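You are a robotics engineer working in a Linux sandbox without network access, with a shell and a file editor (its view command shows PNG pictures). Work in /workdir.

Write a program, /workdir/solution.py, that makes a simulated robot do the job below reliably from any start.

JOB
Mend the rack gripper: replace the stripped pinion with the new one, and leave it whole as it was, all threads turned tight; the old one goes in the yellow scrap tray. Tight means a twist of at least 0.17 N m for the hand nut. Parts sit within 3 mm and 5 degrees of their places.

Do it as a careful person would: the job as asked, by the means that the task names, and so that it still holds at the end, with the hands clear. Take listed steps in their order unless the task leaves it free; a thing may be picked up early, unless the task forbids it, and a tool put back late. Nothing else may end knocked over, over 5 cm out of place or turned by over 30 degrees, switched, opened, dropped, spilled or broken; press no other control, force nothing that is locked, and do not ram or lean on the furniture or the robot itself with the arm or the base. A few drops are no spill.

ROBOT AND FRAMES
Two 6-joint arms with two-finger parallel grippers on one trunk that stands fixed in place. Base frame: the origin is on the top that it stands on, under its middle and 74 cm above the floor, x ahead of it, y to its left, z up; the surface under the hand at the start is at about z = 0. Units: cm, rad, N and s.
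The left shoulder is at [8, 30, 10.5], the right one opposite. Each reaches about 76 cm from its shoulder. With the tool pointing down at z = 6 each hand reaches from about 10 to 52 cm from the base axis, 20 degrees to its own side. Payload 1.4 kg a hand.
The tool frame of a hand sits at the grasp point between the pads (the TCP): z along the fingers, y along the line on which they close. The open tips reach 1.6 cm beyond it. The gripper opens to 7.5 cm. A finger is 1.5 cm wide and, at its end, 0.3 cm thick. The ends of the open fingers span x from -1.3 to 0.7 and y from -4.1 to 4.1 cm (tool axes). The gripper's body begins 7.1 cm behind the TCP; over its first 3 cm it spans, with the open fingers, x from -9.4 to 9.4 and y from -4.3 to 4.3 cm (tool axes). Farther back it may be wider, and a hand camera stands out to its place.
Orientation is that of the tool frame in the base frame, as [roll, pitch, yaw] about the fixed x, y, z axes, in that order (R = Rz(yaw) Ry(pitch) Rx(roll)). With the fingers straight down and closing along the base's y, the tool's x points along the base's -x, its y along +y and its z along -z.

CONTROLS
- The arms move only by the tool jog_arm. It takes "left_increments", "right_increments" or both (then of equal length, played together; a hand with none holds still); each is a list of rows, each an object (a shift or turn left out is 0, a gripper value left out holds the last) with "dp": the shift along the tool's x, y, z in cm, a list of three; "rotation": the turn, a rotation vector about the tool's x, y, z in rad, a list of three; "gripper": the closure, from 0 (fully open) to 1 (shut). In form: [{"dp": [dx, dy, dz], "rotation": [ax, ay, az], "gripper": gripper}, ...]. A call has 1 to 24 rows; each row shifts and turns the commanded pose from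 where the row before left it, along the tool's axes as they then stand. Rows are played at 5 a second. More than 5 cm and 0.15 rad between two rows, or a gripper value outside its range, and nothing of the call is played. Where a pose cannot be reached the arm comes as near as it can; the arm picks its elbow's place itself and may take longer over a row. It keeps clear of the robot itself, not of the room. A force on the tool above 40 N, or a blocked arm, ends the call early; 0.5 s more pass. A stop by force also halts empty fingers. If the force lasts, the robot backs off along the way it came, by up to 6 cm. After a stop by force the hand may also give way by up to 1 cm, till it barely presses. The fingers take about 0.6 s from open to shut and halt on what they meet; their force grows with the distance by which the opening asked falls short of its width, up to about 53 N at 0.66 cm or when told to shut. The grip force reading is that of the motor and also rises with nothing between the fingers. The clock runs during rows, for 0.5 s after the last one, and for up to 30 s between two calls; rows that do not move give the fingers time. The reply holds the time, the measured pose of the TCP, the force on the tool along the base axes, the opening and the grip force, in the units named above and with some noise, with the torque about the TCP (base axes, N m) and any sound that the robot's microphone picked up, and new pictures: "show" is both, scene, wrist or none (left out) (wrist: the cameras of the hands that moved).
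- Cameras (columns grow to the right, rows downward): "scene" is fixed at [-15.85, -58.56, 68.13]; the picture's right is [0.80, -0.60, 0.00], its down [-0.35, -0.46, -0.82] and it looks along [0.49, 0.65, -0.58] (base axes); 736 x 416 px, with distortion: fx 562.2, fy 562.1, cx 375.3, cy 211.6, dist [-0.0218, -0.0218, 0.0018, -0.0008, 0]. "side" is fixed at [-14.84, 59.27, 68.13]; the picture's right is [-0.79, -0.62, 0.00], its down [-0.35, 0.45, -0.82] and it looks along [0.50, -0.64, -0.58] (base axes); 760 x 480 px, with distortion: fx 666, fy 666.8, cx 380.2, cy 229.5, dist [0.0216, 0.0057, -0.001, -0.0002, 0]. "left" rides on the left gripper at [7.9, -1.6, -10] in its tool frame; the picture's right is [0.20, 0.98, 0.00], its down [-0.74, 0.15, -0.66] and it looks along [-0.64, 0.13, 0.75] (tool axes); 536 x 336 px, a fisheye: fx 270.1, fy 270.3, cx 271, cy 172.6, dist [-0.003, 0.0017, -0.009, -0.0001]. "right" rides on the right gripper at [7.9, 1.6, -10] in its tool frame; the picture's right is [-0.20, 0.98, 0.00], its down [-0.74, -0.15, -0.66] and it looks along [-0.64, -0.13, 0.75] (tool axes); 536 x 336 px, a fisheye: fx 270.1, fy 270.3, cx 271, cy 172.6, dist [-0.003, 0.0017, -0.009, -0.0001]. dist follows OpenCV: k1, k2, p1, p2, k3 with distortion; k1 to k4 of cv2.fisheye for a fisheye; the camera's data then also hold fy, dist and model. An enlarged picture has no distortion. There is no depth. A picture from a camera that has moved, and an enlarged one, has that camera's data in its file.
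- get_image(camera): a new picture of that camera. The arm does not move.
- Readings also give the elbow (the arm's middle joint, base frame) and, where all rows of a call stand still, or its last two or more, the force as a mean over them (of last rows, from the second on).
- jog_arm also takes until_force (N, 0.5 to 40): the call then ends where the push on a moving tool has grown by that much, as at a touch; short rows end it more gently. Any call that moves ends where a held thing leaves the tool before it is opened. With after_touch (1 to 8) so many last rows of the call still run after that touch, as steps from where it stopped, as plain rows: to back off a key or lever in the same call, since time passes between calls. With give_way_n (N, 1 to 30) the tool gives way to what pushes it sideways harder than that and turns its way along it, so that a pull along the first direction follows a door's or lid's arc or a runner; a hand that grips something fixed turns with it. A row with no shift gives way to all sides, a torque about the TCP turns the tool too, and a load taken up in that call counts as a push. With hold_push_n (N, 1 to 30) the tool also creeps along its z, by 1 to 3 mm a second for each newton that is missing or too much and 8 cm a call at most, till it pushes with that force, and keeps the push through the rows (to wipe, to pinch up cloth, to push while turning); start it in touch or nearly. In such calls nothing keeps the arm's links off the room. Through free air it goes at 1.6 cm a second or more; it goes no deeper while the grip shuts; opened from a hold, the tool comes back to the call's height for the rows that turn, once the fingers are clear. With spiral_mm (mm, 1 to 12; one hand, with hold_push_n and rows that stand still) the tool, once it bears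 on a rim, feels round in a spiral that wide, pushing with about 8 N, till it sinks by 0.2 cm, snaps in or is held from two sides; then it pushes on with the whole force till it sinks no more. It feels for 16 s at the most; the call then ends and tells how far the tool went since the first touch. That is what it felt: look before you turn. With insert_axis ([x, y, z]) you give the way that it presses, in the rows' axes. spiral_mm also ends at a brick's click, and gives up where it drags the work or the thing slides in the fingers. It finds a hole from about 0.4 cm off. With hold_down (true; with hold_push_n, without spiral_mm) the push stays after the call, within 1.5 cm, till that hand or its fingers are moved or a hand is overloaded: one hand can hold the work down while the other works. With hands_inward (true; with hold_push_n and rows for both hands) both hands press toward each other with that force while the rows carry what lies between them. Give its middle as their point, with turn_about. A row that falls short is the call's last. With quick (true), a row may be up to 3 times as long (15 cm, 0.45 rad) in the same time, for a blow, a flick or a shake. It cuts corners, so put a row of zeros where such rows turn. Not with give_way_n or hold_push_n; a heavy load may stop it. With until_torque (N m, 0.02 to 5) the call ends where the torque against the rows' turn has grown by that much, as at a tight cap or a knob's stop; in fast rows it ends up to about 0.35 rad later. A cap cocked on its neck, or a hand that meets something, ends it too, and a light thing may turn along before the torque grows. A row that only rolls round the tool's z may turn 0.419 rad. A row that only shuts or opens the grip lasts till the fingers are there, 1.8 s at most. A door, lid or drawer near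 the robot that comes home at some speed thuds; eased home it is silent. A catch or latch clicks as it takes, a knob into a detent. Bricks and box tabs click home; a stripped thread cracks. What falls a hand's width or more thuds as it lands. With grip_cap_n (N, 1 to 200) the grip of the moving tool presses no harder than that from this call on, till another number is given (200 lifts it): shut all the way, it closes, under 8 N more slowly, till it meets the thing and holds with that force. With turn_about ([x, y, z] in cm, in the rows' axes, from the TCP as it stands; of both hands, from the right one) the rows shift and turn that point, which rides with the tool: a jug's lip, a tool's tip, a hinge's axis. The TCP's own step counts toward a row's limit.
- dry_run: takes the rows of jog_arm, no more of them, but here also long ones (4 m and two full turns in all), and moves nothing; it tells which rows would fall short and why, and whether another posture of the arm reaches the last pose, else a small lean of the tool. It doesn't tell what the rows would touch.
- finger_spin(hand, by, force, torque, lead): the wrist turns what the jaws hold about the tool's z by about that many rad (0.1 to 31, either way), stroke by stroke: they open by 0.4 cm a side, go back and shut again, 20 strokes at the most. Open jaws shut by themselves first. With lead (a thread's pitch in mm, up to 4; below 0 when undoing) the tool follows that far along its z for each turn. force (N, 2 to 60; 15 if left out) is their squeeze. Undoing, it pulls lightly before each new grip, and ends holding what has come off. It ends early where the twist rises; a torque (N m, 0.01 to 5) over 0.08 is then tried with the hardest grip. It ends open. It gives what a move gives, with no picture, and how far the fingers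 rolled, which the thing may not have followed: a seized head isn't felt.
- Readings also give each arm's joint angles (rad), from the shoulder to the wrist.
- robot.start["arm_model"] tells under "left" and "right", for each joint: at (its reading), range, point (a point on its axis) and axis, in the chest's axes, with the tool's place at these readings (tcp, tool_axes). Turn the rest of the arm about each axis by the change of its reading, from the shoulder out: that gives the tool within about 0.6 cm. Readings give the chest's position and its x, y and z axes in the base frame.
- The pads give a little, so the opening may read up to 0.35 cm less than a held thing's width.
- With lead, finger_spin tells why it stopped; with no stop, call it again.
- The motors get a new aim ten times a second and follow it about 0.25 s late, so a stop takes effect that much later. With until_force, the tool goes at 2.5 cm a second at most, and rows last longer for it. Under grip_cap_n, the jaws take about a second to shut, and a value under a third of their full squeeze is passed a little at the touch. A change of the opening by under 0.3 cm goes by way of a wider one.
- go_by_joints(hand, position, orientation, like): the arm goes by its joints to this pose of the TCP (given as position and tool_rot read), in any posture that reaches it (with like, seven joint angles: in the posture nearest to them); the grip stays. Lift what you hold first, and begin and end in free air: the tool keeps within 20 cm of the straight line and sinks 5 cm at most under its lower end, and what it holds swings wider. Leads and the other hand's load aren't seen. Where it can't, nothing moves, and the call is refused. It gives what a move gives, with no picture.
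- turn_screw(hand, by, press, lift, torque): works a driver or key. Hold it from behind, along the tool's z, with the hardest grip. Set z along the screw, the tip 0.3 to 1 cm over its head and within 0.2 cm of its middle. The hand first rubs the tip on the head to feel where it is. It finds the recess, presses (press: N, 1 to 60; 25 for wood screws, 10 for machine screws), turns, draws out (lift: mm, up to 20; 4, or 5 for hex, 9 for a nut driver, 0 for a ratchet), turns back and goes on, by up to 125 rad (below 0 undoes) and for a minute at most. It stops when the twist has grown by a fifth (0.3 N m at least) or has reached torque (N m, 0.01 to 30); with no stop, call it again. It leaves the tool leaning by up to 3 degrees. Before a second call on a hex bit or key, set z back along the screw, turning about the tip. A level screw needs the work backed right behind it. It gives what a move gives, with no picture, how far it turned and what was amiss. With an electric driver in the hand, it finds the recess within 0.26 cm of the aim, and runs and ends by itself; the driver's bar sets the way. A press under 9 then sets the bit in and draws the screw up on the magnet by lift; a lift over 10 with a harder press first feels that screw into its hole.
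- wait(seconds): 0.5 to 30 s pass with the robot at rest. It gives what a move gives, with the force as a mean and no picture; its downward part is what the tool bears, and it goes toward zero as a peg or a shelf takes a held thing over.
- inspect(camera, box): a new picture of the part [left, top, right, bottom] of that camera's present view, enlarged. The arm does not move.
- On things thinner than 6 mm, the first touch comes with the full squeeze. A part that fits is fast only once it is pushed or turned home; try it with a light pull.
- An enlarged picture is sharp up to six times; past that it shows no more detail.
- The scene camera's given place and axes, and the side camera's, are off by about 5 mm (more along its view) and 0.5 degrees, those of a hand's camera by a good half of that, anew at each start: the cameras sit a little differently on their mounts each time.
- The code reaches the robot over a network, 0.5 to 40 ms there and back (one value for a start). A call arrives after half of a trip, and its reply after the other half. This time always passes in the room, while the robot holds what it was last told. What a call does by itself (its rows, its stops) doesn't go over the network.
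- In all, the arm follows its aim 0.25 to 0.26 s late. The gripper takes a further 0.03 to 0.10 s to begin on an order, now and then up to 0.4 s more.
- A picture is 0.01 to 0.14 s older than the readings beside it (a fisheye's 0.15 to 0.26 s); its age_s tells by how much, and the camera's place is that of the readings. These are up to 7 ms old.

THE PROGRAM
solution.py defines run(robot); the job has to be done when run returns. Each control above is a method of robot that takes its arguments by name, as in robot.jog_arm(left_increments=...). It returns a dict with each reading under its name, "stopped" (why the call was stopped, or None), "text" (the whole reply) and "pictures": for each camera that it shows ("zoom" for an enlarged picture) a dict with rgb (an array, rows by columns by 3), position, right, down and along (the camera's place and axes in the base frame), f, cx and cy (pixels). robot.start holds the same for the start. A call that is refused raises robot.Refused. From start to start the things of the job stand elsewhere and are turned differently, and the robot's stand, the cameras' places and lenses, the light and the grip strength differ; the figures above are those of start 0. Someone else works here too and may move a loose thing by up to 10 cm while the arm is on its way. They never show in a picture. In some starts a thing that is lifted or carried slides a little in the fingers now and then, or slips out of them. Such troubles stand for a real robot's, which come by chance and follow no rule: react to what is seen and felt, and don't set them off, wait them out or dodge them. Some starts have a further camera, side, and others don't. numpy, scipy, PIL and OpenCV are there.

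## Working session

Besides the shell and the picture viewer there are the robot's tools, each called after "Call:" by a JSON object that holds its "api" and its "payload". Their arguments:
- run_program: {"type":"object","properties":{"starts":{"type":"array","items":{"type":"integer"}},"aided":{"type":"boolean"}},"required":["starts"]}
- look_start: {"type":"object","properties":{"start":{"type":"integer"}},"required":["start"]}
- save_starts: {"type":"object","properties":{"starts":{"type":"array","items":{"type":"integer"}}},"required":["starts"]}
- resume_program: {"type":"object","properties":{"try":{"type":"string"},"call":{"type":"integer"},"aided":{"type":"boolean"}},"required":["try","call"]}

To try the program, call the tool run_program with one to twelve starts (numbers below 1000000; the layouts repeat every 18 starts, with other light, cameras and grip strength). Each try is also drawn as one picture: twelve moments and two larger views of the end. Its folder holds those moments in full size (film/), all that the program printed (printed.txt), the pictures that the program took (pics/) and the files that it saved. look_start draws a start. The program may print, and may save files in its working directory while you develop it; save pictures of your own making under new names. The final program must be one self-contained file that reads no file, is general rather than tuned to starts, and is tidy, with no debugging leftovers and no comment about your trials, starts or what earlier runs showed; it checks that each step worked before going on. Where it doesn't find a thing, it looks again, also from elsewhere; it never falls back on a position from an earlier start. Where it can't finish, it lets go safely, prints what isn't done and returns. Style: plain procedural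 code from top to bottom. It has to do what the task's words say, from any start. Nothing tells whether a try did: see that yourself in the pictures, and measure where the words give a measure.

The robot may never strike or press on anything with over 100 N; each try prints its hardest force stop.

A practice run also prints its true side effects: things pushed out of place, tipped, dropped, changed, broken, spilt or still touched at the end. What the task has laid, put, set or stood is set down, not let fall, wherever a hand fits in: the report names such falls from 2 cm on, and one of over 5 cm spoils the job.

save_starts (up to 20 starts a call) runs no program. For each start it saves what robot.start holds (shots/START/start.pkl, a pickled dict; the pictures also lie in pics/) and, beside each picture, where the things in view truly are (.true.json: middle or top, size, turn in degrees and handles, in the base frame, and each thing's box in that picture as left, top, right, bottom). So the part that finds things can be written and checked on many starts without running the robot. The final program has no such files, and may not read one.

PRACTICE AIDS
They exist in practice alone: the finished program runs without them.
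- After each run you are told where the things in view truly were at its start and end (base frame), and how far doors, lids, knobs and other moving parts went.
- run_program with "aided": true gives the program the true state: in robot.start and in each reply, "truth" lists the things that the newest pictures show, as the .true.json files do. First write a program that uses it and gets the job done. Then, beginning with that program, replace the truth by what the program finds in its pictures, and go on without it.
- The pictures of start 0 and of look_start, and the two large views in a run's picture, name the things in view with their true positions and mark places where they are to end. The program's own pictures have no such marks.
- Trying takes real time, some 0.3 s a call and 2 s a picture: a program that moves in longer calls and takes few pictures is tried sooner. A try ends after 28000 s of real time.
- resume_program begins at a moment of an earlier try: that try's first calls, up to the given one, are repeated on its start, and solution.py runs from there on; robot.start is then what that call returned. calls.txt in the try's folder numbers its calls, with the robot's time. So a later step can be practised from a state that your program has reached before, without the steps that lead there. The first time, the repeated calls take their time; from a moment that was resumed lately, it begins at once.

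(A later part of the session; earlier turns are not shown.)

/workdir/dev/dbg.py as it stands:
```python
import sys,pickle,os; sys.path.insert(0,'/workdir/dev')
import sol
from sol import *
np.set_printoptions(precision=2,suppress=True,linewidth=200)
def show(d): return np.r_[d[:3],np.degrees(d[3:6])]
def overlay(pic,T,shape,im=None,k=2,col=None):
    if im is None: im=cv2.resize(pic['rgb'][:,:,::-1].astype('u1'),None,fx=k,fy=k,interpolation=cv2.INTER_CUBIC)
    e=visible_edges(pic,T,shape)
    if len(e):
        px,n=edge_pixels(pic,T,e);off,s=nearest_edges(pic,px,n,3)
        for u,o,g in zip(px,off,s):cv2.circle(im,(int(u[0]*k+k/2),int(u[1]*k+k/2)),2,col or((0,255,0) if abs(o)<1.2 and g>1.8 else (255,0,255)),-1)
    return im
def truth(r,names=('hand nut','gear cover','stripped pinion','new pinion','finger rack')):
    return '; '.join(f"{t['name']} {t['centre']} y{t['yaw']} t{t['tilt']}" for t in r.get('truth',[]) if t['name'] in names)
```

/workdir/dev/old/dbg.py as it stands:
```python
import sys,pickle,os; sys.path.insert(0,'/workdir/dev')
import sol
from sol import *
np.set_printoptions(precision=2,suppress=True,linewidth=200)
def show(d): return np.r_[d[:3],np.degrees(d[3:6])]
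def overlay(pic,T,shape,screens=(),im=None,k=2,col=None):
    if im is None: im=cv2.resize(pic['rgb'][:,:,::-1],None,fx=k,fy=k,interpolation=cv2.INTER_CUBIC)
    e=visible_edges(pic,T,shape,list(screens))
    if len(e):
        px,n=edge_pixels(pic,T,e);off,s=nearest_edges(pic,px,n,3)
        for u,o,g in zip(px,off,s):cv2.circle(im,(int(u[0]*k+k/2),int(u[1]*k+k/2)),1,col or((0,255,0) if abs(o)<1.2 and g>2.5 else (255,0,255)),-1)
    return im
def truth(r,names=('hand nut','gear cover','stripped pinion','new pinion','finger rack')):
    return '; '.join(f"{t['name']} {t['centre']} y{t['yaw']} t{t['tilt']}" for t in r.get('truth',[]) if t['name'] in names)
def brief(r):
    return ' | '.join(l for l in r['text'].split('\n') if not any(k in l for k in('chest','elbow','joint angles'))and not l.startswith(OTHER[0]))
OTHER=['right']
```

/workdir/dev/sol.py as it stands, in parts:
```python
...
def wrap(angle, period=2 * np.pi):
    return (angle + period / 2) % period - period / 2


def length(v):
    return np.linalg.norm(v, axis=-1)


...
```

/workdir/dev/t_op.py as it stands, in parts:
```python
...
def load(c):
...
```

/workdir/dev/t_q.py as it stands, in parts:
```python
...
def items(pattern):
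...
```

```bash
cd /workdir; cp dev/old/v26/sol.py solution.py; grep -n -A75 "===== survey" runs/027_start111/log.txt | cut -c1-215
```

```text
23: 23    34 ===== survey  real 55
24- 23    34 pick_up left new pinion 0.4 True
25- 25    42     travel right [ 25.   -31.48  15.  ] y-0.0 t180.0 err [-0.18 -0.31  0.1  -0.49 -0.06  0.3 ]
26- 26    48     travel left [22.04  3.17 15.5 ] y-59.1 t180.0 err [-0.11  0.14 -0.2   0.45  0.03  0.15]
27- 27    48 calibrated left q0.86 [24.09 -0.26  0.  ] y-1.9 t0.0 [24.0, 0.0, 3.6] y-90 t0 [-29.06  28.66 -25.32  48.35  28.22  15.55]
28- 30    57     arrive left [ 2.33 18.12  6.2 ] y-48.2 t180.0 err [-0.13 -1.4   0.4  -3.45  0.84  0.2 ]
29- 30    57        joints [ 1.64 -0.49  2.44  1.09  1.53  0.76] meant [ 1.65 -0.49  2.45  1.13  1.54  0.76] range [-2.58 -1.54  0.03 -1.54  0.03 -2.06] [3.02 2.06 3.05 1.54 3.11 2.06]
30- 31    57   sight left new pinion True q0.94 c1.00 [ 0.11 17.85  0.77] y1.5 t0.0 true [0.7, 19.0, 1.2] y170 t0
31- 32    58 TEXT left hand out of reach, approached as far as the arm can: row 1 (row 1: the arm would meet the robot's body; short by 0.8 cm and 0.035 rad)
32- 32    58 !!!!! the left arm did not get there: out of reach | nuts [20.7, 0.0, 6.6] y-90 t0; [27.3, 0.0, 6.6] y-90 t0 | cover [24.0, 0.0, 5.6] y-90 t0 | old [24.0, 0.0, 5.3] y-90 t0 | new [0.7, 19.0, 1.2] y170 t
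33- 32    58 ===== trouble real 78
34- 34    62     glide left [ 2.18 16.78 13.  ] y-48.1 t176.6 err [ 0.27  1.23 -0.76  4.61 -1.01 -0.51] F[0.4, 1.4, -0.9] Mz0.0 o3.56 g0.0
35- 34    62 pick_up left new pinion 0.4 True
36- 36    67     arrive left [ 0.11 17.85  6.97] y-24.2 t180.0 err [ 0.15  0.25  0.27  0.38 -0.44 -0.25]
37- 36    67        joints [ 1.73 -0.55  2.44  1.21  1.55  1.26] meant [ 1.73 -0.54  2.45  1.18  1.54  1.27] range [-2.58 -1.54  0.03 -1.54  0.03 -2.06] [3.02 2.06 3.05 1.54 3.11 2.06]
38- 37    67   sight left new pinion True q0.89 c1.00 [-0.1  17.67  0.88] y1.5 t0.0 true [0.7, 19.0, 1.2] y170 t0
39- 38    69     arrive left [-0.1  17.67  5.58] y-24.2 t180.0 err [-0.23 -0.21  0.    0.11  0.63  0.06]
40- 38    69        joints [ 1.75 -0.51  2.49  1.11  1.53  1.28] meant [ 1.75 -0.53  2.5   1.12  1.54  1.28] range [-2.58 -1.54  0.03 -1.54  0.03 -2.06] [3.02 2.06 3.05 1.54 3.11 2.06]
41- 39    69   sight left new pinion True q0.94 c1.00 [-0.09 17.64  0.84] y1.6 t0.0 true [0.7, 19.0, 1.2] y170 t0
42- 40    72     arrive left [-0.09 17.64  5.54] y-24.2 t180.0 err [-0.3  -0.    0.18 -0.09  0.77  0.12]
43- 40    72        joints [ 1.75 -0.53  2.49  1.12  1.53  1.29] meant [ 1.74 -0.52  2.5   1.12  1.54  1.28] range [-2.58 -1.54  0.03 -1.54  0.03 -2.06] [3.02 2.06 3.05 1.54 3.11 2.06]
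44- 41    72   sight left new pinion True q0.93 c1.00 [-0.06 17.66  0.85] y1.5 t0.0 true [0.7, 19.0, 1.2] y170 t0
45- 42    74     arrive left [-0.06 17.66  5.55] y-24.2 t180.0 err [-0.24 -0.11  0.12 -0.2   0.92  0.08]
46- 42    74        joints [ 1.74 -0.53  2.49  1.11  1.53  1.28] meant [ 1.74 -0.53  2.5   1.12  1.54  1.28] range [-2.58 -1.54  0.03 -1.54  0.03 -2.06] [3.02 2.06 3.05 1.54 3.11 2.06]
47- 43    74   sight left new pinion True q0.93 c1.00 [-0.05 17.68  0.83] y1.5 t0.0 true [0.7, 19.0, 1.2] y170 t0
48- 44    77     arrive left [-0.05 17.68  5.53] y-24.2 t180.0 err [-0.23 -0.07  0.21 -0.46  0.64  0.12]
49- 44    77        joints [ 1.75 -0.53  2.5   1.12  1.53  1.28] meant [ 1.74 -0.53  2.5   1.12  1.54  1.28] range [-2.58 -1.54  0.03 -1.54  0.03 -2.06] [3.02 2.06 3.05 1.54 3.11 2.06]
50- 45    77   sight left new pinion True q0.93 c1.00 [-0.06 17.7   0.88] y1.5 t0.0 true [0.7, 19.0, 1.2] y170 t0
51- 46    79     arrive left [-0.06 17.7   5.58] y-24.2 t180.0 err [-0.14 -0.18  0.03 -0.28  0.73 -0.11]
52- 46    79        joints [ 1.74 -0.53  2.5   1.11  1.53  1.27] meant [ 1.74 -0.53  2.5   1.12  1.54  1.28] range [-2.58 -1.54  0.03 -1.54  0.03 -2.06] [3.02 2.06 3.05 1.54 3.11 2.06]
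53- 47    79   sight left new pinion True q0.93 c1.00 [-0.05 17.75  0.86] y1.6 t0.0 true [0.7, 19.0, 1.2] y170 t0
54- 48    81     arrive left [-0.05 17.75  5.56] y-24.2 t180.0 err [-0.1  -0.22  0.07 -0.62  0.28  0.15]
55- 48    81        joints [ 1.74 -0.53  2.5   1.11  1.54  1.28] meant [ 1.74 -0.53  2.5   1.12  1.54  1.28] range [-2.58 -1.54  0.03 -1.54  0.03 -2.06] [3.02 2.06 3.05 1.54 3.11 2.06]
56- 49    81   sight left new pinion True q0.92 c1.00 [-0.08 17.81  0.87] y1.5 t0.0 true [0.7, 19.0, 1.2] y170 t0
57- 49    81 !!!!! the hand does not settle over the new pinion | nuts [20.7, 0.0, 6.6] y-90 t0; [27.3, 0.0, 6.6] y-90 t0 | cover [24.0, 0.0, 5.6] y-90 t0 | old [24.0, 0.0, 5.3] y-90 t0 | new [0.7, 19.0, 1.2] y170 t
58- 49    81 ===== trouble real 107
59- 51    85     glide left [-0.05 17.75 13.  ] y-24.2 t180.0 err [ 0.78  0.75 -0.84  2.32 -3.68 -0.63] F[0.6, 0.4, -0.9] Mz0.01 o3.56 g0.1
60- 51    85 pick_up left new pinion 0.4 True
61- 53    89     arrive left [-0.08 17.81  7.07] y-24.2 t180.0 err [ 0.26  0.09 -0.05 -0.27 -1.25  0.04]
62- 53    89        joints [ 1.75 -0.55  2.45  1.19  1.56  1.29] meant [ 1.75 -0.54  2.44  1.19  1.54  1.28] range [-2.58 -1.54  0.03 -1.54  0.03 -2.06] [3.02 2.06 3.05 1.54 3.11 2.06]
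63- 54    89   sight left new pinion True q0.91 c1.00 [-0.15 17.68  0.87] y1.4 t0.0 true [0.7, 19.0, 1.2] y170 t0
64- 55    91     arrive left [-0.15 17.68  5.57] y-24.3 t180.0 err [-0.2  -0.24  0.07  0.11  0.5   0.05]
65- 55    91        joints [ 1.75 -0.51  2.49  1.11  1.53  1.28] meant [ 1.75 -0.53  2.5   1.12  1.54  1.28] range [-2.58 -1.54  0.03 -1.54  0.03 -2.06] [3.02 2.06 3.05 1.54 3.11 2.06]
66- 56    91   sight left new pinion True q0.94 c1.00 [-0.14 17.61  0.85] y1.5 t0.0 true [0.7, 19.0, 1.2] y170 t0
67- 57    94     arrive left [-0.14 17.61  5.55] y-24.3 t180.0 err [-0.18 -0.05  0.18 -0.04  0.71  0.07]
68- 57    94        joints [ 1.75 -0.52  2.49  1.12  1.53  1.28] meant [ 1.75 -0.52  2.5   1.12  1.54  1.28] range [-2.58 -1.54  0.03 -1.54  0.03 -2.06] [3.02 2.06 3.05 1.54 3.11 2.06]
69- 58    94   sight left new pinion True q0.93 c1.00 [-0.07 17.65  0.85] y1.5 t0.0 true [0.7, 19.0, 1.2] y170 t0
70- 59    96     arrive left [-0.07 17.65  5.55] y-24.3 t180.0 err [-0.29 -0.11  0.11 -0.3   0.7  -0.05]
71- 59    96        joints [ 1.75 -0.53  2.49  1.11  1.53  1.28] meant [ 1.74 -0.52  2.5   1.12  1.54  1.27] range [-2.58 -1.54  0.03 -1.54  0.03 -2.06] [3.02 2.06 3.05 1.54 3.11 2.06]
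72- 60    96   sight left new pinion True q0.92 c1.00 [-0.08 17.66  0.86] y1.5 t0.0 true [0.7, 19.0, 1.2] y170 t0
73- 61    99     arrive left [-0.08 17.66  5.56] y-24.3 t180.0 err [-0.24 -0.    0.24 -0.12  0.68  0.06]
74- 61    99        joints [ 1.75 -0.53  2.49  1.12  1.53  1.28] meant [ 1.74 -0.52  2.5   1.12  1.54  1.28] range [-2.58 -1.54  0.03 -1.54  0.03 -2.06] [3.02 2.06 3.05 1.54 3.11 2.06]
75- 62    99   sight left new pinion True q0.93 c1.00 [-0.05 17.67  0.87] y1.5 t0.0 true [0.7, 19.0, 1.2] y170 t0
76- 63   101     arrive left [-0.05 17.67  5.57] y-24.3 t180.0 err [-0.2  -0.14  0.08 -0.26  0.91  0.08]
77- 63   101        joints [ 1.74 -0.53  2.5   1.11  1.53  1.27] meant [ 1.74 -0.53  2.5   1.12  1.54  1.27] range [-2.58 -1.54  0.03 -1.54  0.03 -2.06] [3.02 2.06 3.05 1.54 3.11 2.06]
78- 64   101   sight left new pinion True q0.92 c1.00 [-0.09 17.74  0.86] y1.3 t0.0 true [0.7, 19.0, 1.2] y170 t0
79- 65   103     arrive left [-0.09 17.74  5.56] y-24.3 t180.0 err [-0.08 -0.24  0.02 -0.78  0.23  0.15]
80- 65   103        joints [ 1.75 -0.53  2.5   1.11  1.54  1.28] meant [ 1.75 -0.53  2.5   1.12  1.54  1.28] range [-2.58 -1.54  0.03 -1.54  0.03 -2.06] [3.02 2.06 3.05 1.54 3.11 2.06]
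81- 66   103   sight left new pinion True q0.93 c1.00 [-0.05 17.76  0.86] y1.5 t0.0 true [0.7, 19.0, 1.2] y170 t0
82- 66   103 !!!!! the hand does not settle over the new pinion | nuts [20.7, 0.0, 6.6] y-90 t0; [27.3, 0.0, 6.6] y-90 t0 | cover [24.0, 0.0, 5.6] y-90 t0 | old [24.0, 0.0, 5.3] y-90 t0 | new [0.7, 19.0, 1.2] y170 t
83- 66   103 ===== trouble real 138
84- 68   107     glide left [-0.09 17.74 13.  ] y-24.3 t180.0 err [ 0.68  0.61 -0.78  2.13 -3.14 -0.62] F[1.1, 0.4, 0.2] Mz0.0 o3.56 g0.1
85- 68   107 pick_up left new pinion 0.4 True
86- 70   111     arrive left [-0.05 17.76  7.06] y-24.2 t180.0 err [ 0.17 -0.01  0.02  0.06 -0.81  0.19]
87- 70   111        joints [ 1.75 -0.54  2.44  1.19  1.56  1.28] meant [ 1.74 -0.54  2.44  1.19  1.54  1.28] range [-2.58 -1.54  0.03 -1.54  0.03 -2.06] [3.02 2.06 3.05 1.54 3.11 2.06]
88- 71   111   sight left new pinion True q0.91 c1.00 [-0.11 17.64  0.88] y1.5 t0.0 true [0.7, 19.0, 1.2] y170 t0
89- 72   113     arrive left [-0.11 17.64  5.58] y-24.2 t180.0 err [-0.17 -0.2   0.13 -0.42  0.44 -0.03]
90- 72   113        joints [ 1.75 -0.52  2.49  1.11  1.54  1.28] meant [ 1.75 -0.52  2.5   1.12  1.54  1.28] range [-2.58 -1.54  0.03 -1.54  0.03 -2.06] [3.02 2.06 3.05 1.54 3.11 2.06]
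91- 73   113   sight left new pinion True q0.93 c1.00 [-0.12 17.62  0.88] y1.5 t0.0 true [0.7, 19.0, 1.2] y170 t0
92- 74   116     arrive left [-0.12 17.62  5.58] y-24.2 t180.0 err [-0.19 -0.11  0.18 -0.36  0.72  0.28]
93- 74   116        joints [ 1.74 -0.53  2.49  1.12  1.53  1.28] meant [ 1.75 -0.52  2.49  1.12  1.54  1.28] range [-2.58 -1.54  0.03 -1.54  0.03 -2.06] [3.02 2.06 3.05 1.54 3.11 2.06]
94- 75   116   sight left new pinion True q0.92 c1.00 [-0.09 17.63  0.89] y1.5 t0.0 true [0.7, 19.0, 1.2] y170 t0
95- 76   118     arrive left [-0.09 17.63  5.59] y-24.2 t180.0 err [-0.25  0.01  0.18 -0.22  0.87 -0.12]
96- 76   118        joints [ 1.75 -0.53  2.49  1.12  1.53  1.28] meant [ 1.74 -0.52  2.49  1.12  1.54  1.28] range [-2.58 -1.54  0.03 -1.54  0.03 -2.06] [3.02 2.06 3.05 1.54 3.11 2.06]
97- 77   118   sight left new pinion True q0.93 c1.00 [-0.07 17.67  0.84] y1.4 t0.0 true [0.7, 19.0, 1.2] y170 t0
98- 78   120     arrive left [-0.07 17.67  5.54] y-24.2 t180.0 err [-0.27 -0.11  0.09 -0.06  0.79 -0.12]
```

```bash
cd /workdir; cmp solution.py dev/old/v26/sol.py && echo "solution.py = v26"; grep -v "joints \[" runs/027_start111/log.txt | tail -n +72 | cut -c1-200 | grep -vE "sight left new pinion True q0.9" | tail -62
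```

```text
solution.py = v26
 78   120     arrive left [-0.07 17.67  5.54] y-24.2 t180.0 err [-0.27 -0.11  0.09 -0.06  0.79 -0.12]
 80   123     arrive left [-0.06 17.66  5.55] y-24.2 t180.0 err [-0.21 -0.12  0.07 -0.1   0.46  0.26]
 82   125     arrive left [-0.06 17.71  5.57] y-24.2 t180.0 err [-0.17 -0.07  0.18 -0.34  0.74 -0.01]
 84   127 TEXT left hand out of reach, approached as far as the arm can: row 4 (row 4: the arm would meet the robot's body; short by 0.4 cm and 0.0 rad)
 84   127 !!!!! the left arm did not get there: out of reach | nuts [20.7, 0.0, 6.6] y-90 t0; [27.3, 0.0, 6.6] y-90 t0 | cover [24.0, 0.0, 5.6] y-90 t0 | old [24.0, 0.0, 5.3] y-90 t0 | new [0.7, 19.0,
 84   127 ===== trouble real 171
 86   130     glide left [ 0.05 17.   13.  ] y-24.1 t178.2 err [ 0.55  1.01 -1.37  3.86 -3.22 -0.74] F[-0.2, 0.7, -0.6] Mz0.01 o3.53 g0.1
 86   130 pick_up left new pinion 0.4 True
 88   136     arrive left [-0.09 17.74  7.07] y1.4 t180.0 err [ 0.37  0.12 -0.07  0.1  -1.17  0.02]
 90   139     arrive left [-0.15 17.72  5.66] y1.5 t180.0 err [-0.23  0.15  0.46  0.88  0.9  -0.14]
 92   141     arrive left [-0.12 17.78  5.56] y1.5 t180.0 err [-0.29  0.1   0.44  0.06  0.99  0.06]
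 94   143     arrive left [-0.07 17.86  5.54] y1.5 t180.0 err [-0.36 -0.02  0.38 -0.33  1.29  0.04]
 96   146     arrive left [-0.06 17.88  5.53] y1.5 t180.0 err [-0.44 -0.12  0.35 -0.53  1.02  0.09]
 98   148     arrive left [-0.08 17.91  5.56] y1.5 t180.0 err [-0.4  -0.16  0.33 -0.55  1.    0.49]
100   150     arrive left [-0.06 17.93  5.57] y1.5 t180.0 err [-0.41 -0.15  0.36 -0.6   1.13  0.44]
101   150 !!!!! the hand does not settle over the new pinion | nuts [20.7, 0.0, 6.6] y-90 t0; [27.3, 0.0, 6.6] y-90 t0 | cover [24.0, 0.0, 5.6] y-90 t0 | old [24.0, 0.0, 5.3] y-90 t0 | new [0.7, 19.0,
101   150 ===== trouble real 204
103   154     glide left [-0.06 17.93 13.  ] y1.5 t180.0 err [ 0.96  0.29 -0.92  0.98 -4.67 -0.67] F[0.5, 0.6, -0.7] Mz0.01 o3.64 g0.1
103   154 pick_up left new pinion 0.4 True
105   158     arrive left [-0.05 17.97  7.09] y1.5 t180.0 err [ 0.33 -0.24  0.1  -0.88 -1.25 -0.12]
106   158   sight left new pinion True q0.88 c1.00 [-0.13 17.8   0.94] y1.4 t0.0 true [0.7, 19.0, 1.2] y170 t0
107   161     arrive left [-0.13 17.8   5.64] y1.4 t180.0 err [-0.27  0.09  0.52  0.73  0.63  0.33]
108   161   sight left new pinion True q0.89 c1.00 [-0.14 17.75  0.9 ] y1.4 t0.0 true [0.7, 19.0, 1.2] y170 t0
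109   163     arrive left [-0.14 17.75  5.6 ] y1.4 t180.0 err [-0.37  0.05  0.41  0.47  1.35  0.09]
110   163   sight left new pinion True q0.89 c1.00 [-0.09 17.72  0.92] y1.5 t0.0 true [0.7, 19.0, 1.2] y170 t0
111   165     arrive left [-0.09 17.72  5.62] y1.4 t180.0 err [-0.46  0.05  0.18  0.37  1.41 -0.25]
112   165   sight left new pinion True q0.89 c1.00 [-0.08 17.85  0.78] y1.3 t0.0 true [0.7, 19.0, 1.2] y170 t0
113   168     arrive left [-0.08 17.85  5.48] y1.4 t180.0 err [-0.4  -0.13  0.42 -0.87  1.25  0.42]
114   168   sight left new pinion True q0.88 c1.00 [-0.05 17.91  0.89] y1.6 t0.0 true [0.7, 19.0, 1.2] y170 t0
115   170     arrive left [-0.05 17.91  5.59] y1.4 t180.0 err [-0.42 -0.19  0.37 -1.15  1.2   0.2 ]
117   172 TEXT left hand out of reach, approached as far as the arm can: row 5 (row 5: the arm would meet the robot's body; short by 0.3 cm and 0.0 rad)
117   172 !!!!! the left arm did not get there: out of reach | nuts [20.7, 0.0, 6.6] y-90 t0; [27.3, 0.0, 6.6] y-90 t0 | cover [24.0, 0.0, 5.6] y-90 t0 | old [24.0, 0.0, 5.3] y-90 t0 | new [0.7, 19.0,
117   172 ===== trouble real 233
119   175     glide left [-0.48 17.74 13.  ] y1.6 t178.5 err [ 1.05  0.36 -1.12  1.28 -5.48 -0.51] F[1.3, 1.0, -1.6] Mz-0.02 o3.64 g0.1
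119   175 pick_up left new pinion 0.4 True
121   182     arrive left [-0.05 17.9   7.12] y-75.6 t180.0 err [ 0.49 -0.17 -0.1  -0.1  -1.96 -0.04]
122   182   sight left new pinion True q0.87 c1.00 [-0.16 17.38  0.79] y1.4 t0.0 true [0.7, 19.0, 1.2] y170 t0
123   184     arrive left [-0.16 17.38  5.49] y-75.7 t180.0 err [ 0.15 -0.03  0.01 -0.02 -0.52 -0.03]
124   184   sight left new pinion True q0.88 c1.00 [-0.17 17.29  0.75] y1.4 t0.0 true [0.7, 19.0, 1.2] y170 t0
125   187     arrive left [-0.17 17.29  5.45] y-75.7 t180.0 err [ 0.07 -0.02  0.    0.01  0.14  0.27]
126   187   sight left new pinion True q0.87 c1.00 [-0.14 17.29  0.73] y1.4 t0.0 true [0.7, 19.0, 1.2] y170 t0
127   189     glide left [-0.14 17.29  3.63] y-75.7 t180.0 err [-0.02 -0.2   0.07 -0.52  0.13  0.09] F[-0.3, -0.5, 0.9] Mz0.02 o2.84 g0.1
129   192     glide left [-0.14 17.29  4.43] y-75.7 t180.0 err [ 0.14  0.23 -0.04 -0.1  -0.12  0.09] F[0.2, 0.2, -0.8] Mz0.0 o1.4 g60.0
129   192 spot new pinion [11.6  4.   0. ] y-1.9 t0.0
130   198     travel left [11.74  3.93  5.5 ] y-27.6 t179.6 err [-0.   -0.07  0.14 -0.5  -0.51 -0.12]
131   198   hold True q0.83 [ 0.09  0.01 -0.04  0.3  -0.69 -0.36] [11.55  3.96  2.77] y49.7 t1.5 true [11.5, 4.9, 3.7] y-141 t1
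132   202     travel left [11.63  3.72  5.46] y-79.4 t179.7 err [ 0.12  0.02  0.03  0.36 -0.11  0.01]
133   204 STOPPED stopped in row 3 (left hand): the held thing left the tool; the commanded pose is now the measured one
133   204 !!!!! the new pinion slipped out of the fingers | nuts [20.7, 0.0, 6.6] y-90 t0; [27.3, 0.0, 6.6] y-90 t0 | cover [24.0, 0.0, 5.6] y-90 t0 | old [24.0, 0.0, 5.3] y-90 t0 | new [11.5, 4.9, 1.
133   204 ===== trouble real 274
135   207     glide left [11.71  3.8  13.  ] y-79.5 t179.5 err [ 0.04  0.11 -0.14  0.23  0.04  0.06] F[1.2, -1.4, 0.1] Mz-0.03 o1.66 g0.1
138   207   sight scene new pinion True q0.89 c1.00 [13.07  4.16  0.69] y8.1 t0.0 true [11.5, 4.9, 1.2] y175 t0
138   207 pick_up right new pinion 0.4 True
140   215     travel left [25.   31.52 15.  ] y-0.0 t180.0 err [-0.2  -0.07 -0.21 -0.35  0.47 -0.74]
143   226     arrive right [13.07  4.16  6.2 ] y85.2 t180.0 err [ 0.35  0.2   0.26  0.54 -0.29 -0.06]
144   226   sight right new pinion True q0.93 c1.00 [11.67  4.91  0.07] y6.1 t0.0 true [11.5, 4.9, 1.2] y175 t0
145   230     arrive right [11.67  4.91  4.77] y83.2 t180.0 err [ 0.03  0.   -0.16 -0.03  0.01 -0.11]
146   230   sight right new pinion True q0.89 c1.00 [11.61  4.86  0.12] y6.1 t0.0 true [11.5, 4.9, 1.2] y175 t0
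147   232     glide right [11.61  4.86  3.02] y83.2 t180.0 err [ 0.03  0.04  0.15  0.25 -0.03  0.  ] F[0.0, -0.4, 0.7] Mz-0.01 o2.77 g0.0
149   234     glide right [11.61  4.86  3.82] y83.2 t180.0 err [ 0.12 -0.21 -0.03 -0.69 -0.2   0.  ] F[-0.2, 0.2, -1.0] Mz0.0 o1.48 g46.3
 [ 3.02  2.06  3.05  1.54  3.11  2.06]]
149   234 ===== step new pinion real 304
```

```bash
cd /workdir; sed -n '/^121 /,/^124 /p' runs/027_start111/log.txt | grep joints | cut -c1-110; cat > dev/t_near.py <<'E'
from dbg import *
import glob,re
rows=[]
for d in sorted(glob.glob('/workdir/runs/*')):
    if not os.path.exists(d+'/log.txt'):continue
    rs=glob.glob(d+'/room*.pkl')
    if not rs:continue
    try:room=pickle.load(open(rs[0],'rb'));piv={h:a['pivots'][0,:2] for h,a in room['arms'].items()}
    except Exception:continue
    L=open(d+'/log.txt').read().split('\n')
    for i,l in enumerate(L):
        m=re.search(r'(arrive|glide) (left|right) \[([^\]]*)\] y(\S+) t(\S+) err \[([^\]]*)\]',l)
        if m:
            p=np.array(m[3].split(),float);v=p[:2]-piv[m[2]];r=length(v);roll=np.degrees(wrap(np.radians(float(m[4]))-np.arctan2(v[1],v[0])));e=np.array(m[6].split(),float)
            if r<17 and p[2]<9 and m[1]=='arrive':rows.append((d[14:],m[2],round(r,1),int(roll),p,round(length(e[:2]),2),float(m[5]),any('meet' in x for x in L[i+1:i+3])))
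print(piv)
last=None
for r in rows:
    k=(r[0],round(r[3]/6),round(r[2]))
    if k!=last:print();print(*r[:5],'t',r[6],end=' : ')
    print(r[5],'M' if r[7] else '',end=' ');last=k
E
cd dev; python3 t_near.py | cut -c1-170 | head -90
```

```text
121   182        joints [ 1.9  -0.4   2.37  1.13  1.58  0.53] meant [ 1.89 -0.41  2.37  1.13  1.54  0.53] rang
123   184        joints [ 1.89 -0.37  2.41  1.05  1.55  0.52] meant [ 1.89 -0.37  2.41  1.05  1.54  0.52] rang
{'left': array([ 6.  , 30.02]), 'right': array([  6.  , -29.98])}

017_start1 right 17.0 -94 [  5.1  -13.07   3.82] t 0.0 : 0.11  
018_start2 left 15.3 62 [17.96 20.44  4.6 ] t 0.0 : 0.2  0.09  
018_start5 left 15.6 -42 [19.28 21.81  4.7 ] t 0.0 : 0.11  
018_start5 left 14.9 -43 [18.91 22.47  5.39] t 0.0 : 0.12  
020_start20 left 16.2 -36 [18.07 19.23  6.2 ] t 180.0 : 0.29  
020_start20 left 15.1 -66 [17.77 20.47  4.67] t 180.0 : 0.03  
020_start21 right 16.5 70 [ 21.59 -24.56   6.2 ] t 180.0 : 0.18  
020_start21 right 10.5 -69 [ 14.55 -23.97   6.2 ] t 162.0 : 0.02  
020_start21 right 12.1 3 [ 15.27 -37.85   5.66] t 144.0 : 0.25  
020_start21 right 16.4 117 [ 20.92 -23.24   6.2 ] t 180.0 : 0.19  
020_start21 right 15.7 -52 [ 19.08 -21.31   4.12] t 152.3 : 0.2  
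020_start21 right 11.4 -71 [ 15.4  -23.51   6.58] t 147.8 : 0.43  
021_start21 left 12.2 68 [ 0.46 19.11  6.2 ] t 180.0 : 0.46  
021_start21 left 13.1 72 [-0.43 18.55  4.97] t 180.0 : 0.25  0.04  
023_start3 right 12.8 1 [ 14.28 -20.26   8.51] t 150.1 : 0.18  
023_start3 left 12.0 89 [ 1.18 19.01  6.58] t 180.0 : 0.32  
023_start3 left 13.0 91 [ 0.25 18.35  4.88] t 180.0 : 0.23  
023_start7 left 15.4 -21 [17.17 19.34  5.02] t 163.7 : 0.2  
023_start7 left 15.6 -23 [17.53 19.49  4.91] t 162.0 : 0.04  0.15  0.08  0.01  
024_start2 left 14.6 -62 [17.48 20.91  4.46] t 180.0 : 0.13  0.05  
024_start3 left 13.7 64 [ 0.61 17.35  6.2 ] t 180.0 : 0.06  0.09  0.01  
025_start20 left 16.2 -36 [18.07 19.23  6.2 ] t 180.0 : 0.38  
025_start20 left 15.3 -65 [17.94 20.39  4.71] t 180.0 : 0.09  
025_start21 left 12.2 68 [ 0.46 19.11  6.2 ] t 180.0 : 0.49  
025_start21 left 13.2 71 [-0.5  18.54  5.09] t 180.0 : 0.29  0.09  
025_start24 left 14.1 103 [ 8.94 16.17  5.1 ] t 180.0 : 0.43  0.14  
027_start111 left 12.5 58 [ 2.33 18.12  6.2 ] t 180.0 : 1.41  
027_start111 left 13.5 91 [ 0.11 17.85  6.97] t 180.0 : 0.29  0.31  0.3  0.26  0.24  0.23  0.24  0.28  0.31  0.19  0.31  0.24  0.24  0.25  0.17  0.26  0.22  0.25  0.29  0
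027_start111 left 13.7 117 [-0.09 17.74  7.07] t 180.0 : 0.39  0.27  0.31  0.36  0.46  0.43  0.44  0.41  0.28  0.37  0.46  0.42  0.46  
027_start111 left 13.5 40 [-0.05 17.9   7.12] t 180.0 : 0.52  0.15  0.07  
```

```bash
cd /workdir && ls && ls dev && cmp solution.py dev/old/v26/sol.py && wc -l dev/p*.py solution.py && diff dev/sol.py solution.py
```

```text
dev
mont.py
pics
runs
shots
solution.py
start0
summ.py
v
__pycache__
base.py
build.sh
core.py
dbg.py
drive_drop.py
drive_full.py
drive_log.py
drive_mix.py
e1.py
e2.py
e3.py
e4.py
e5.py
ed.py
exp.py
fake.py
fitdims.py
log.py
multifit.py
old
p0_head.py
p1_geometry.py
p2_shapes.py
p3_vision.py
p4_arms.py
p5_ways.py
p6_looking.py
p7_finding.py
p8_handling.py
p9_job.py
pk.py
poses13.pkl
rect.py
sol.py
st.py
t1.py
t2.py
t3.py
t4.py
t5.py
t_clear.py
t_cov.py
t_gr.py
t_h.py
t_map.py
t_near.py
t_nut.py
t_op.py
t_pole.py
t_q.py
t_q2.py
t_q3.py
t_q4.py
t_q5.py
t_q6.py
t_r.py
t_refl.py
t_refl2.py
t_reg.py
t_see.py
t_spot.py
t_spot2.py
t_srch.py
t_stage.py
t_veil.py
tr.sh
    42 dev/p0_head.py
   129 dev/p1_geometry.py
    97 dev/p2_shapes.py
   232 dev/p3_vision.py
   167 dev/p4_arms.py
   204 dev/p5_ways.py
   287 dev/p6_looking.py
   107 dev/p7_finding.py
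   366 dev/p8_handling.py
   181 dev/p9_job.py
     6 dev/pk.py
  1811 solution.py
  3629 total
406d405
<         starts += [fit[0] @ frame([0, 0, height]) for height in (-0.75, 0.75)]
```

```bash
cd /workdir/dev && cat p4_arms.py p5_ways.py
```

```text
# ---------------------------------------------------------------- arms

def tool_reading(reply, hand):
    return frame(reply[hand + "_position"], Rotation.from_euler("xyz", reply[hand + "_tool_rot"]).as_matrix())


def new_arm(start, hand):
    """An arm's model and state.

    "joints" and "aim" are in the motors' terms; the true joint angles differ from theirs by "offsets". "mount" is
    the camera's pose in the tool's frame, and "hold" that of the "held" part. It fell short of the "refused" poses.
    """
    model = start["arm_model"][hand]
    chest = frame(start["chest position"], nearest_rotation(np.array(start["chest axes"]).T))
    axes = np.array(model["axis"])[JOINTS] @ chest[:3, :3].T
    arm = {"hand": hand, "rest": np.array(model["at"])[JOINTS], "range": np.array(model["range"])[JOINTS],
           "axes": axes / length(axes)[:, None], "pivots": carry(chest, np.array(model["point"])[JOINTS]),
           "tool": chest @ frame(model["tcp"], nearest_rotation(np.array(model["tool_axes"]).T)),
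           "offsets": np.zeros(6), "mount": inverse(tool_reading(start, hand)) @ camera_pose(start["pictures"][hand]),
           "held": None, "hold": None, "refused": [], "mounted": False, "calibrated": False}
    note_reply(arm, start)
    start_afresh(arm)
    return arm


def start_afresh(arm):
    arm.update(aim=forward(arm, arm["joints"])[0], meant=arm["joints"], drag=np.zeros(6))


def note_reply(arm, reply):
    hand = arm["hand"]
    joints = np.array(reply[hand + "_joint angles"])[JOINTS]
    finer = solve_joints(arm, tool_reading(reply, hand), joints)
    arm.update(joints=joints if finer is None else finer, opening=reply[hand + "_opening"])
    return reply


def forward(arm, joints):
    """The tool's pose at these joint angles, and its Jacobian."""
    T, axes, pivots = np.eye(4), [], []
    for axis, pivot, R in zip(arm["axes"], arm["pivots"], turn(arm["axes"] * (joints - arm["rest"])[:, None])):
        axes.append(T[:3, :3] @ axis)
        pivots.append(carry(T, pivot))
        T = T @ frame(pivot - R @ pivot, R)
    T = T @ arm["tool"]
    return T, np.c_[np.cross(axes, T[:3, 3] - pivots), axes].T


def polar(arm, position):
    """The distance and bearing of a place from the arm's base."""
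    x, y = position[:2] - arm["pivots"][0, :2]
    return np.hypot(x, y), np.arctan2(y, x)


def solve_joints(arm, T, joints=None):
    """Joint angles, elbow up, that put the tool at T; None if it is out of reach."""
    if joints is None:
        bearing = polar(arm, carry(T @ inverse(arm["tool"]), arm["pivots"][5]))[1]
        joints = np.array([bearing * np.sign(arm["axes"][0, 2]), 0.3, 1.6, 1.2, np.pi / 2,
                           wrap(heading(T) - bearing) * np.sign(arm["axes"][5, 2])])
    for _ in range(14):
        pose, J = forward(arm, joints)
        miss = difference(T, pose)
        if np.abs(miss).max() < 2e-4:
            return joints
        step = np.linalg.lstsq(J, miss, rcond=None)[0]
        joints = joints + step * min(1, 0.5 / np.abs(step).max())
    return None


def true_pose(arm):
    return forward(arm, arm["joints"] + arm["offsets"])[0]


def meant_pose(arm):
    return forward(arm, arm["meant"] + arm["offsets"])[0]


def joints_for(arm, T, margin=0.04):
    """The motors' angles that truly put the tool at T; None if they cannot."""
    joints = solve_joints(arm, T)
    if joints is None:
        return None
    joints = joints - arm["offsets"]
    return joints if np.all((joints > arm["range"][:, 0] + margin) & (joints < arm["range"][:, 1] - margin)) else None


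def leaning_joints(arm, T):
    """The motors' angles for T, with the fingers leaning outward as far as the wrist needs it."""
    bearing, angle = polar(arm, T[:3, 3])[1], 0
    while angle < 1:
        joints = solve_joints(arm, displaced(T, angle * np.array([0, 0, 0, np.sin(bearing), -np.cos(bearing), 0])))
        excess = 0.15 if joints is None else joints[3] - arm["offsets"][3] - arm["range"][3, 1] + 0.02
        if excess <= 0:
            return np.clip(joints - arm["offsets"], arm["range"][:, 0] + 0.015, arm["range"][:, 1] - 0.015)
        angle += 0.6 * excess + 0.004
    raise NoWay(f"the {arm['hand']} hand cannot reach {np.round(T[:3, 3], 1)}")


def play(robot, arm, way, opening=None, **options):
    """Lead the motors through a list of joint angles, one row for each, aiming ahead of each joint's friction.

    With an opening, the fingers go to it first. Notices when a held part has left the fingers.
    """
    rows = [] if opening is None else [{"gripper": 1 - opening / 7.5}]
    for joints in way:
        arm["drag"] = np.clip(arm["drag"] + (joints - arm["meant"]) / 0.003, -1, 1)
        arm["meant"] = joints
        aimed = np.clip(joints + arm["drag"] * FRICTION, arm["range"][:, 0] + 0.014, arm["range"][:, 1] - 0.014)
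        before, arm["aim"] = arm["aim"], forward(arm, aimed)[0]
        step = inverse(before) @ arm["aim"]
        rows.append({"dp": step[:3, 3].tolist(), "rotation": turn_vector(step[:3, :3]).tolist()})
    for first in range(0, len(rows), 24):
        try:
            reply = robot.jog_arm(**{arm["hand"] + "_increments": rows[first:first + 24]}, quick=True, **options)
        except robot.Refused:
            start_afresh(arm)
            raise
        note_reply(arm, reply)
        short = "out of reach" in reply["text"]
        if short:
            arm["refused"].append(meant_pose(arm))
        if short or reply["stopped"]:
            start_afresh(arm)
        part = arm["held"]
        if part and arm["opening"] < part["squeezed"] + 0.25:
            part.update(pose=true_pose(arm) @ arm["hold"], lost=True)
            arm["held"] = None
            raise Trouble(f"the {part['name']} slipped out of the fingers")
        if reply["stopped"] and "until_torque" in options:
            break
        if reply["stopped"] or (short and way):
            raise Trouble(f"the {arm['hand']} arm did not get there: {reply['stopped'] or 'out of reach'}")
    return reply


def correct_aim(arm, share):
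    """In free air the motors' place tells where their aim lies; the next rows make up for its error."""
    told = forward(arm, arm["joints"] + arm["drag"] * FRICTION)[0]
    arm["aim"] = displaced(arm["aim"], share * difference(told, arm["aim"]))


def straight(arm, here, T, step, angle=0.15):
    """Joint angles along the straight way between two true poses, at most a step and an angle apart."""
    change = difference(T, here)
    count = int(max(length(change[:3]) / step, length(change[3:]) / angle)) + 1
    return [leaning_joints(arm, displaced(here, change * (k + 1) / count)) for k in range(count)]


def glide(robot, arm, T, step=0.4):
    way = straight(arm, meant_pose(arm), T, step)
    return play(robot, arm, way + way[-1:])


def shift_up(robot, arm, height, step=0.4):
    return glide(robot, arm, raised(meant_pose(arm), height), step)


def set_opening(robot, arm, opening, **options):
    return play(robot, arm, [], opening, **options)


def held_up(arm):
    """How far the tool stays above the place that it is sent to."""
    return true_pose(arm)[2, 3] - meant_pose(arm)[2, 3]


# ---------------------------------------------------------------- ways through the room

def part_points(part):
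    return carry(part["pose"], part["outline"])


def at_housing(room, place, margin=0.0):
    return footprint(place[:2], room["housing"], (5.6 + margin, 8.6 + margin))


def cell_index(points):
    return np.clip(np.round((points[..., :2] - GRID[0, 0]) / CELL).astype(int), 0, np.array(GRID.shape[:2]) - 1)


def ground(room, without=()):
    """How high things stand over each cell.

    Where no bare table was seen, a slope is taken to rise from the edge. A large patch of that kind ahead of the robot
    is taken for a steep board that faces it.
    """
    H, known = room["housing"], room["bare"].copy()
    heights = np.zeros(known.shape, np.float32)
    blocks = [((0, 0), (5.6, 8.6), 0.8), ((0, 0), (4.5, 7.7), DECK)]
    for side, shift in zip((1, -1), room["racks"]):
        blocks += [((side * STUD_X, 0), (0.4, 0.4), STUD_TOP), ((0, side * (FINGER_Y + shift)), (0.9, 0.75), RACK_TOP)]
    for middle, half, top in blocks:
        heights = np.maximum(heights, top * footprint(GRID, H @ frame([*middle, 0]), half))
    posts = [((0, 0), 5.3, 4.6), ((0, 0), 4.6, 6.5), ((0, 0), 3.8, 13)] + [((x, 0), 2.2, 40) for x in range(-13, 0, 2)]
    posts += [(arm["pivots"][0, :2], 5, 40) for arm in room["arms"].values()]
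    for middle, radius, top in posts:
        heights = np.maximum(heights, top * (length(GRID - middle) < radius))
    if room["tray"] is not None:
        away = length(GRID - room["tray"][:2, 3])
        heights = np.maximum(heights, np.where(away < 3.8, 0.4, 3.0) * (away < 8))
    for part in room["parts"]:
        if not part["lost"] and all(arm["held"] is not part for arm in room["arms"].values()):
            points = part_points(part)
            under = np.zeros(known.shape, np.uint8)
            cv2.fillConvexPoly(under, cv2.convexHull(cell_index(points)[:, ::-1].astype(np.int32)), 1)
            known |= widened(under, 1.2) > 0
            if all(part is not other for other in without):
                heights = np.maximum(heights, points[:, 2].max() * under)
    known |= widened(heights, 1.2) > 0
    inward = CELL * (cv2.distanceTransform((~known).astype(np.uint8), cv2.DIST_L2, 3) - 1)
    large = (widened(inward, 6) > 4) & ~known & (GRID[..., 0] > H[0, 3])
    board = np.minimum(2 * CELL * np.cumsum(large, 0), 27) * large
    return np.max([heights, 1.4 * inward, board], 0).astype(np.float32)


def widened(heights, margin):
    size = 2 * round(margin / CELL) + 1
    return cv2.dilate(heights, cv2.getStructuringElement(cv2.MORPH_ELLIPSE, (size, size)))


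def depth_into(heights, T, points):
    """How far a pose has to rise for the points, given in its axes, to lie above the heights, or each of several."""
    points = carry(T, points)
    return (heights[(..., *cell_index(points).T)] - np.maximum(points[:, 2], 0)).max(-1)


def refusals(arm, T, tolerance):
    return sum(length(difference(T, pose) / tolerance) < 1 for pose in arm["refused"])


def best_pose(room, arm, choices, part, need):
    """Of these pairs of a cost and a tool pose, the pose within reach that leaves the hand most room and a clear view.

    The room has to be at least need; below 0 it tells how deep the hand may seem to reach into other things.
    """
    heights = ground(room, [part])
    wider = {margin: widened(heights, margin) for margin in (0.4, 0.8, 1.6, 2.4)}
    points = np.r_[hand_points(part["gape"]), np.linspace([2.5, 0, -1.5], arm["mount"][:3, 3], 8)]
    rated, yaw = [], heading(meant_pose(arm))
    for cost, T in choices:
        kept = [margin for margin in wider if depth_into(wider[margin], T, points) < 0.02]
        margin = max(kept, default=min(-depth_into(heights, T, points), 0))
        roll = abs(wrap(heading(T) - polar(arm, T[:3, 3])[1]))
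        cost += 3 * refusals(arm, T, [4, 4, 12, 0.25, 0.25, 0.25]) + 0.35 * roll + 0.5 * abs(wrap(heading(T) - yaw))
        beyond_trunk = T[0, 3] < 10 and T[1, 3] * arm["pivots"][0, 1] < 0
        if margin >= need and not beyond_trunk:
            rated.append((cost - max(margin, 0) - 4 * min(margin, 0), T))
    reachable = (T for _, T in sorted(rated, key=lambda pair: pair[0])
                 if joints_for(arm, T) is not None and joints_for(arm, raised(T, 3.2), 0.02) is not None)
    return next((T for T in islice(reachable, 8) if has_way(room, arm, raised(T, 2))), None)


def swing(arm, T, timing, bulge):
    """Poses from the present one to T that swing round the arm's base, by up to bulge farther out halfway.

    The hand turns in the first half of the way at timing 0, in the second at 1, and else all along.
    """
    ends = []
    for pose in (meant_pose(arm), T):
        radius, bearing = polar(arm, pose[:3, 3])
        tilt = turn_vector(inverse(downward([0, 0, 0], heading(pose)))[:3, :3] @ pose[:3, :3])
        ends.append(np.array([radius, bearing, wrap(heading(pose) - bearing), pose[2, 3], *tilt]))
    change = np.abs(ends[1] - ends[0])
    span = np.hypot(change[0] + 2 * abs(bulge), change[1] * max(ends[0][0], ends[1][0]))
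    count = int(max(span, (15 if timing in (0, 1) else 10) * length(change[[2, 4, 5]]))) + 2
    poses = []
    for share in np.linspace(0, 1, count):
        radius, bearing, _, height, *tilt = ends[0] + share * (ends[1] - ends[0])
        radius = np.clip(radius + bulge * np.sin(np.pi * share), min(radius, 19), max(radius, 40))
        roll = ends[0][2] + np.clip(2 * share - timing if timing in (0, 1) else share, 0, 1) * (ends[1][2] - ends[0][2])
        place = arm["pivots"][0, :2] + radius * np.array([np.cos(bearing), np.sin(bearing)])
        poses.append(downward([*place, height], bearing + roll) @ frame(rotation=turn(tilt)))
    return poses


def way_to(room, arm, T):
    """Joint angles that take the hand up, over or around whatever stands in its way, and down to T.

    At each point it keeps the widest margin that does not force it very high.
    """
    here = meant_pose(arm)
    change = difference(T, here)
    if length(change[:2]) < 1.5 and length(change[3:]) < 0.3:
        return straight(arm, here, T, 1.5)
    heights = np.maximum(ground(room) + 1.5, 5)
    heights = np.array([widened(heights, margin) for margin in (4, 2.8, 1.6, 0.8)])
    points = hand_points(arm["opening"])
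    if arm["held"]:
        points = np.r_[points, carry(arm["hold"], arm["held"]["outline"])]
    routes = []
    for timing, bulge in product((0.5, 0, 1), (0, -8, 8)):
        poses = swing(arm, T, timing, bulge)
        levels = np.array([pose[2, 3] + depth_into(heights, pose, points) for pose in poses])
        tight = (levels[:, :-1] > 16).sum(1)
        levels = levels[np.arange(len(poses)), tight]
        cost = levels.max() + 2 * tight.max() + 0.4 * tight.sum() + (timing != 0.5) + 3 * (bulge != 0)
        routes.append((cost + 1000 * (levels.max() > 24), poses, maximum_filter1d(levels, 7)))
    _, poses, levels = min(routes, key=lambda route: route[0])
    if levels.max() > 24:
        raise NoWay(f"the {arm['hand']} hand has no clear way to {np.round(T[:3, 3], 1)}")
    levels = np.maximum(levels, np.minimum(here[2, 3], T[2, 3]))
    levels = np.minimum(np.maximum.accumulate(np.maximum(levels, here[2, 3] - np.arange(len(levels)))),
                        np.maximum.accumulate(np.maximum(levels[::-1], T[2, 3] - np.arange(len(levels))))[::-1])
    poses = [raised(pose, level - pose[2, 3]) for pose, level in zip(poses, levels)]
    way = straight(arm, here, poses[0], 2)
    way.append(way[-1])
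    for before, after in zip(poses[::2], poses[2::2] + poses[-1:]):
        way += straight(arm, before, after, 3.5, 0.3)
    return way + way[-1:] + straight(arm, poses[-1], T, 2)


def has_way(room, arm, T):
    """Tells whether the hand can get to T, and rise from there."""
    with suppress(NoWay):
        return bool(way_to(room, arm, T) and straight(arm, T, raised(T, 13 - T[2, 3]), 2))
    return False


def travel(robot, room, arm, T):
    way = way_to(room, arm, T)
    play(robot, arm, way + way[-1:])
    correct_aim(arm, 0.7)


def arrive(robot, room, arm, T):
    """Go to the true pose T and come down onto it with every joint from the same side each time."""
    joints = leaning_joints(arm, T)
    fall = np.linalg.solve(forward(arm, joints)[1], [0, 0, 1, 0, 0, 0])
    sway = np.array([0.012, 0, 0, 0, -0.022, 0.022])
    landing = [joints + height * fall + share * sway
               for height, share in ((0.7, 1), (0.7, 1), (0.55, 0.6), (0.35, 0.25), (0.15, 0), (0, 0), (0, 0), (0, 0))]
    play(robot, arm, way_to(room, arm, raised(T, 0.7))[:-1] + landing)
    correct_aim(arm, 0.8)


def open_clear(robot, room, arm, opening):
    """Set the empty fingers; among the housing's parts they are lifted before they spread."""
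    place = meant_pose(arm)[:3, 3]
    if opening > arm["opening"] + 0.3 and at_housing(room, place) and place[2] < 12:
        shift_up(robot, arm, 12.2 - place[2], 1.5)
    if abs(opening - arm["opening"]) > 0.1:
        set_opening(robot, arm, opening)


def rest_pose(arm):
    return downward(arm["pivots"][0] * [1, 1.05, 0] + [19, 0, 15], 0)


def over_housing(room, arm, roll=0.0):
    place = room["housing"][:3, 3] + [0, 0, 13]
    return downward(place, polar(arm, place)[1] + roll)


def withdraw(robot, room, arm):
    if length(meant_pose(arm)[:3, 3] - rest_pose(arm)[:3, 3]) > 3:
        travel(robot, room, arm, rest_pose(arm))


def go_to_look(robot, room, arm, place, swerve=0.0):
    """Hold the hand high, so that its camera sees the place beyond the fingertips."""
    radius, bearing = polar(arm, place)
    stand = np.clip(radius - 4, 20, 32)
    bearing = np.clip(bearing + swerve, -1.3, 1.3)
    position = np.array([*(arm["pivots"][0, :2] + stand * np.array([np.cos(bearing), np.sin(bearing)])), 15.5])
    back = position + [-8 * np.cos(bearing), -8 * np.sin(bearing), 10]
    yaw = bearing + np.clip(wrap(np.arctan2(*(place[:2] - back[:2])[::-1]) - bearing), -1.8, 1.8)
    tilt = np.clip(np.arctan2(length(place[:2] - back[:2]), 25) - 0.45, 0, 0.5)
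    travel(robot, room, arm, downward(position, yaw) @ frame(rotation=turn([0, -tilt, 0])))
```

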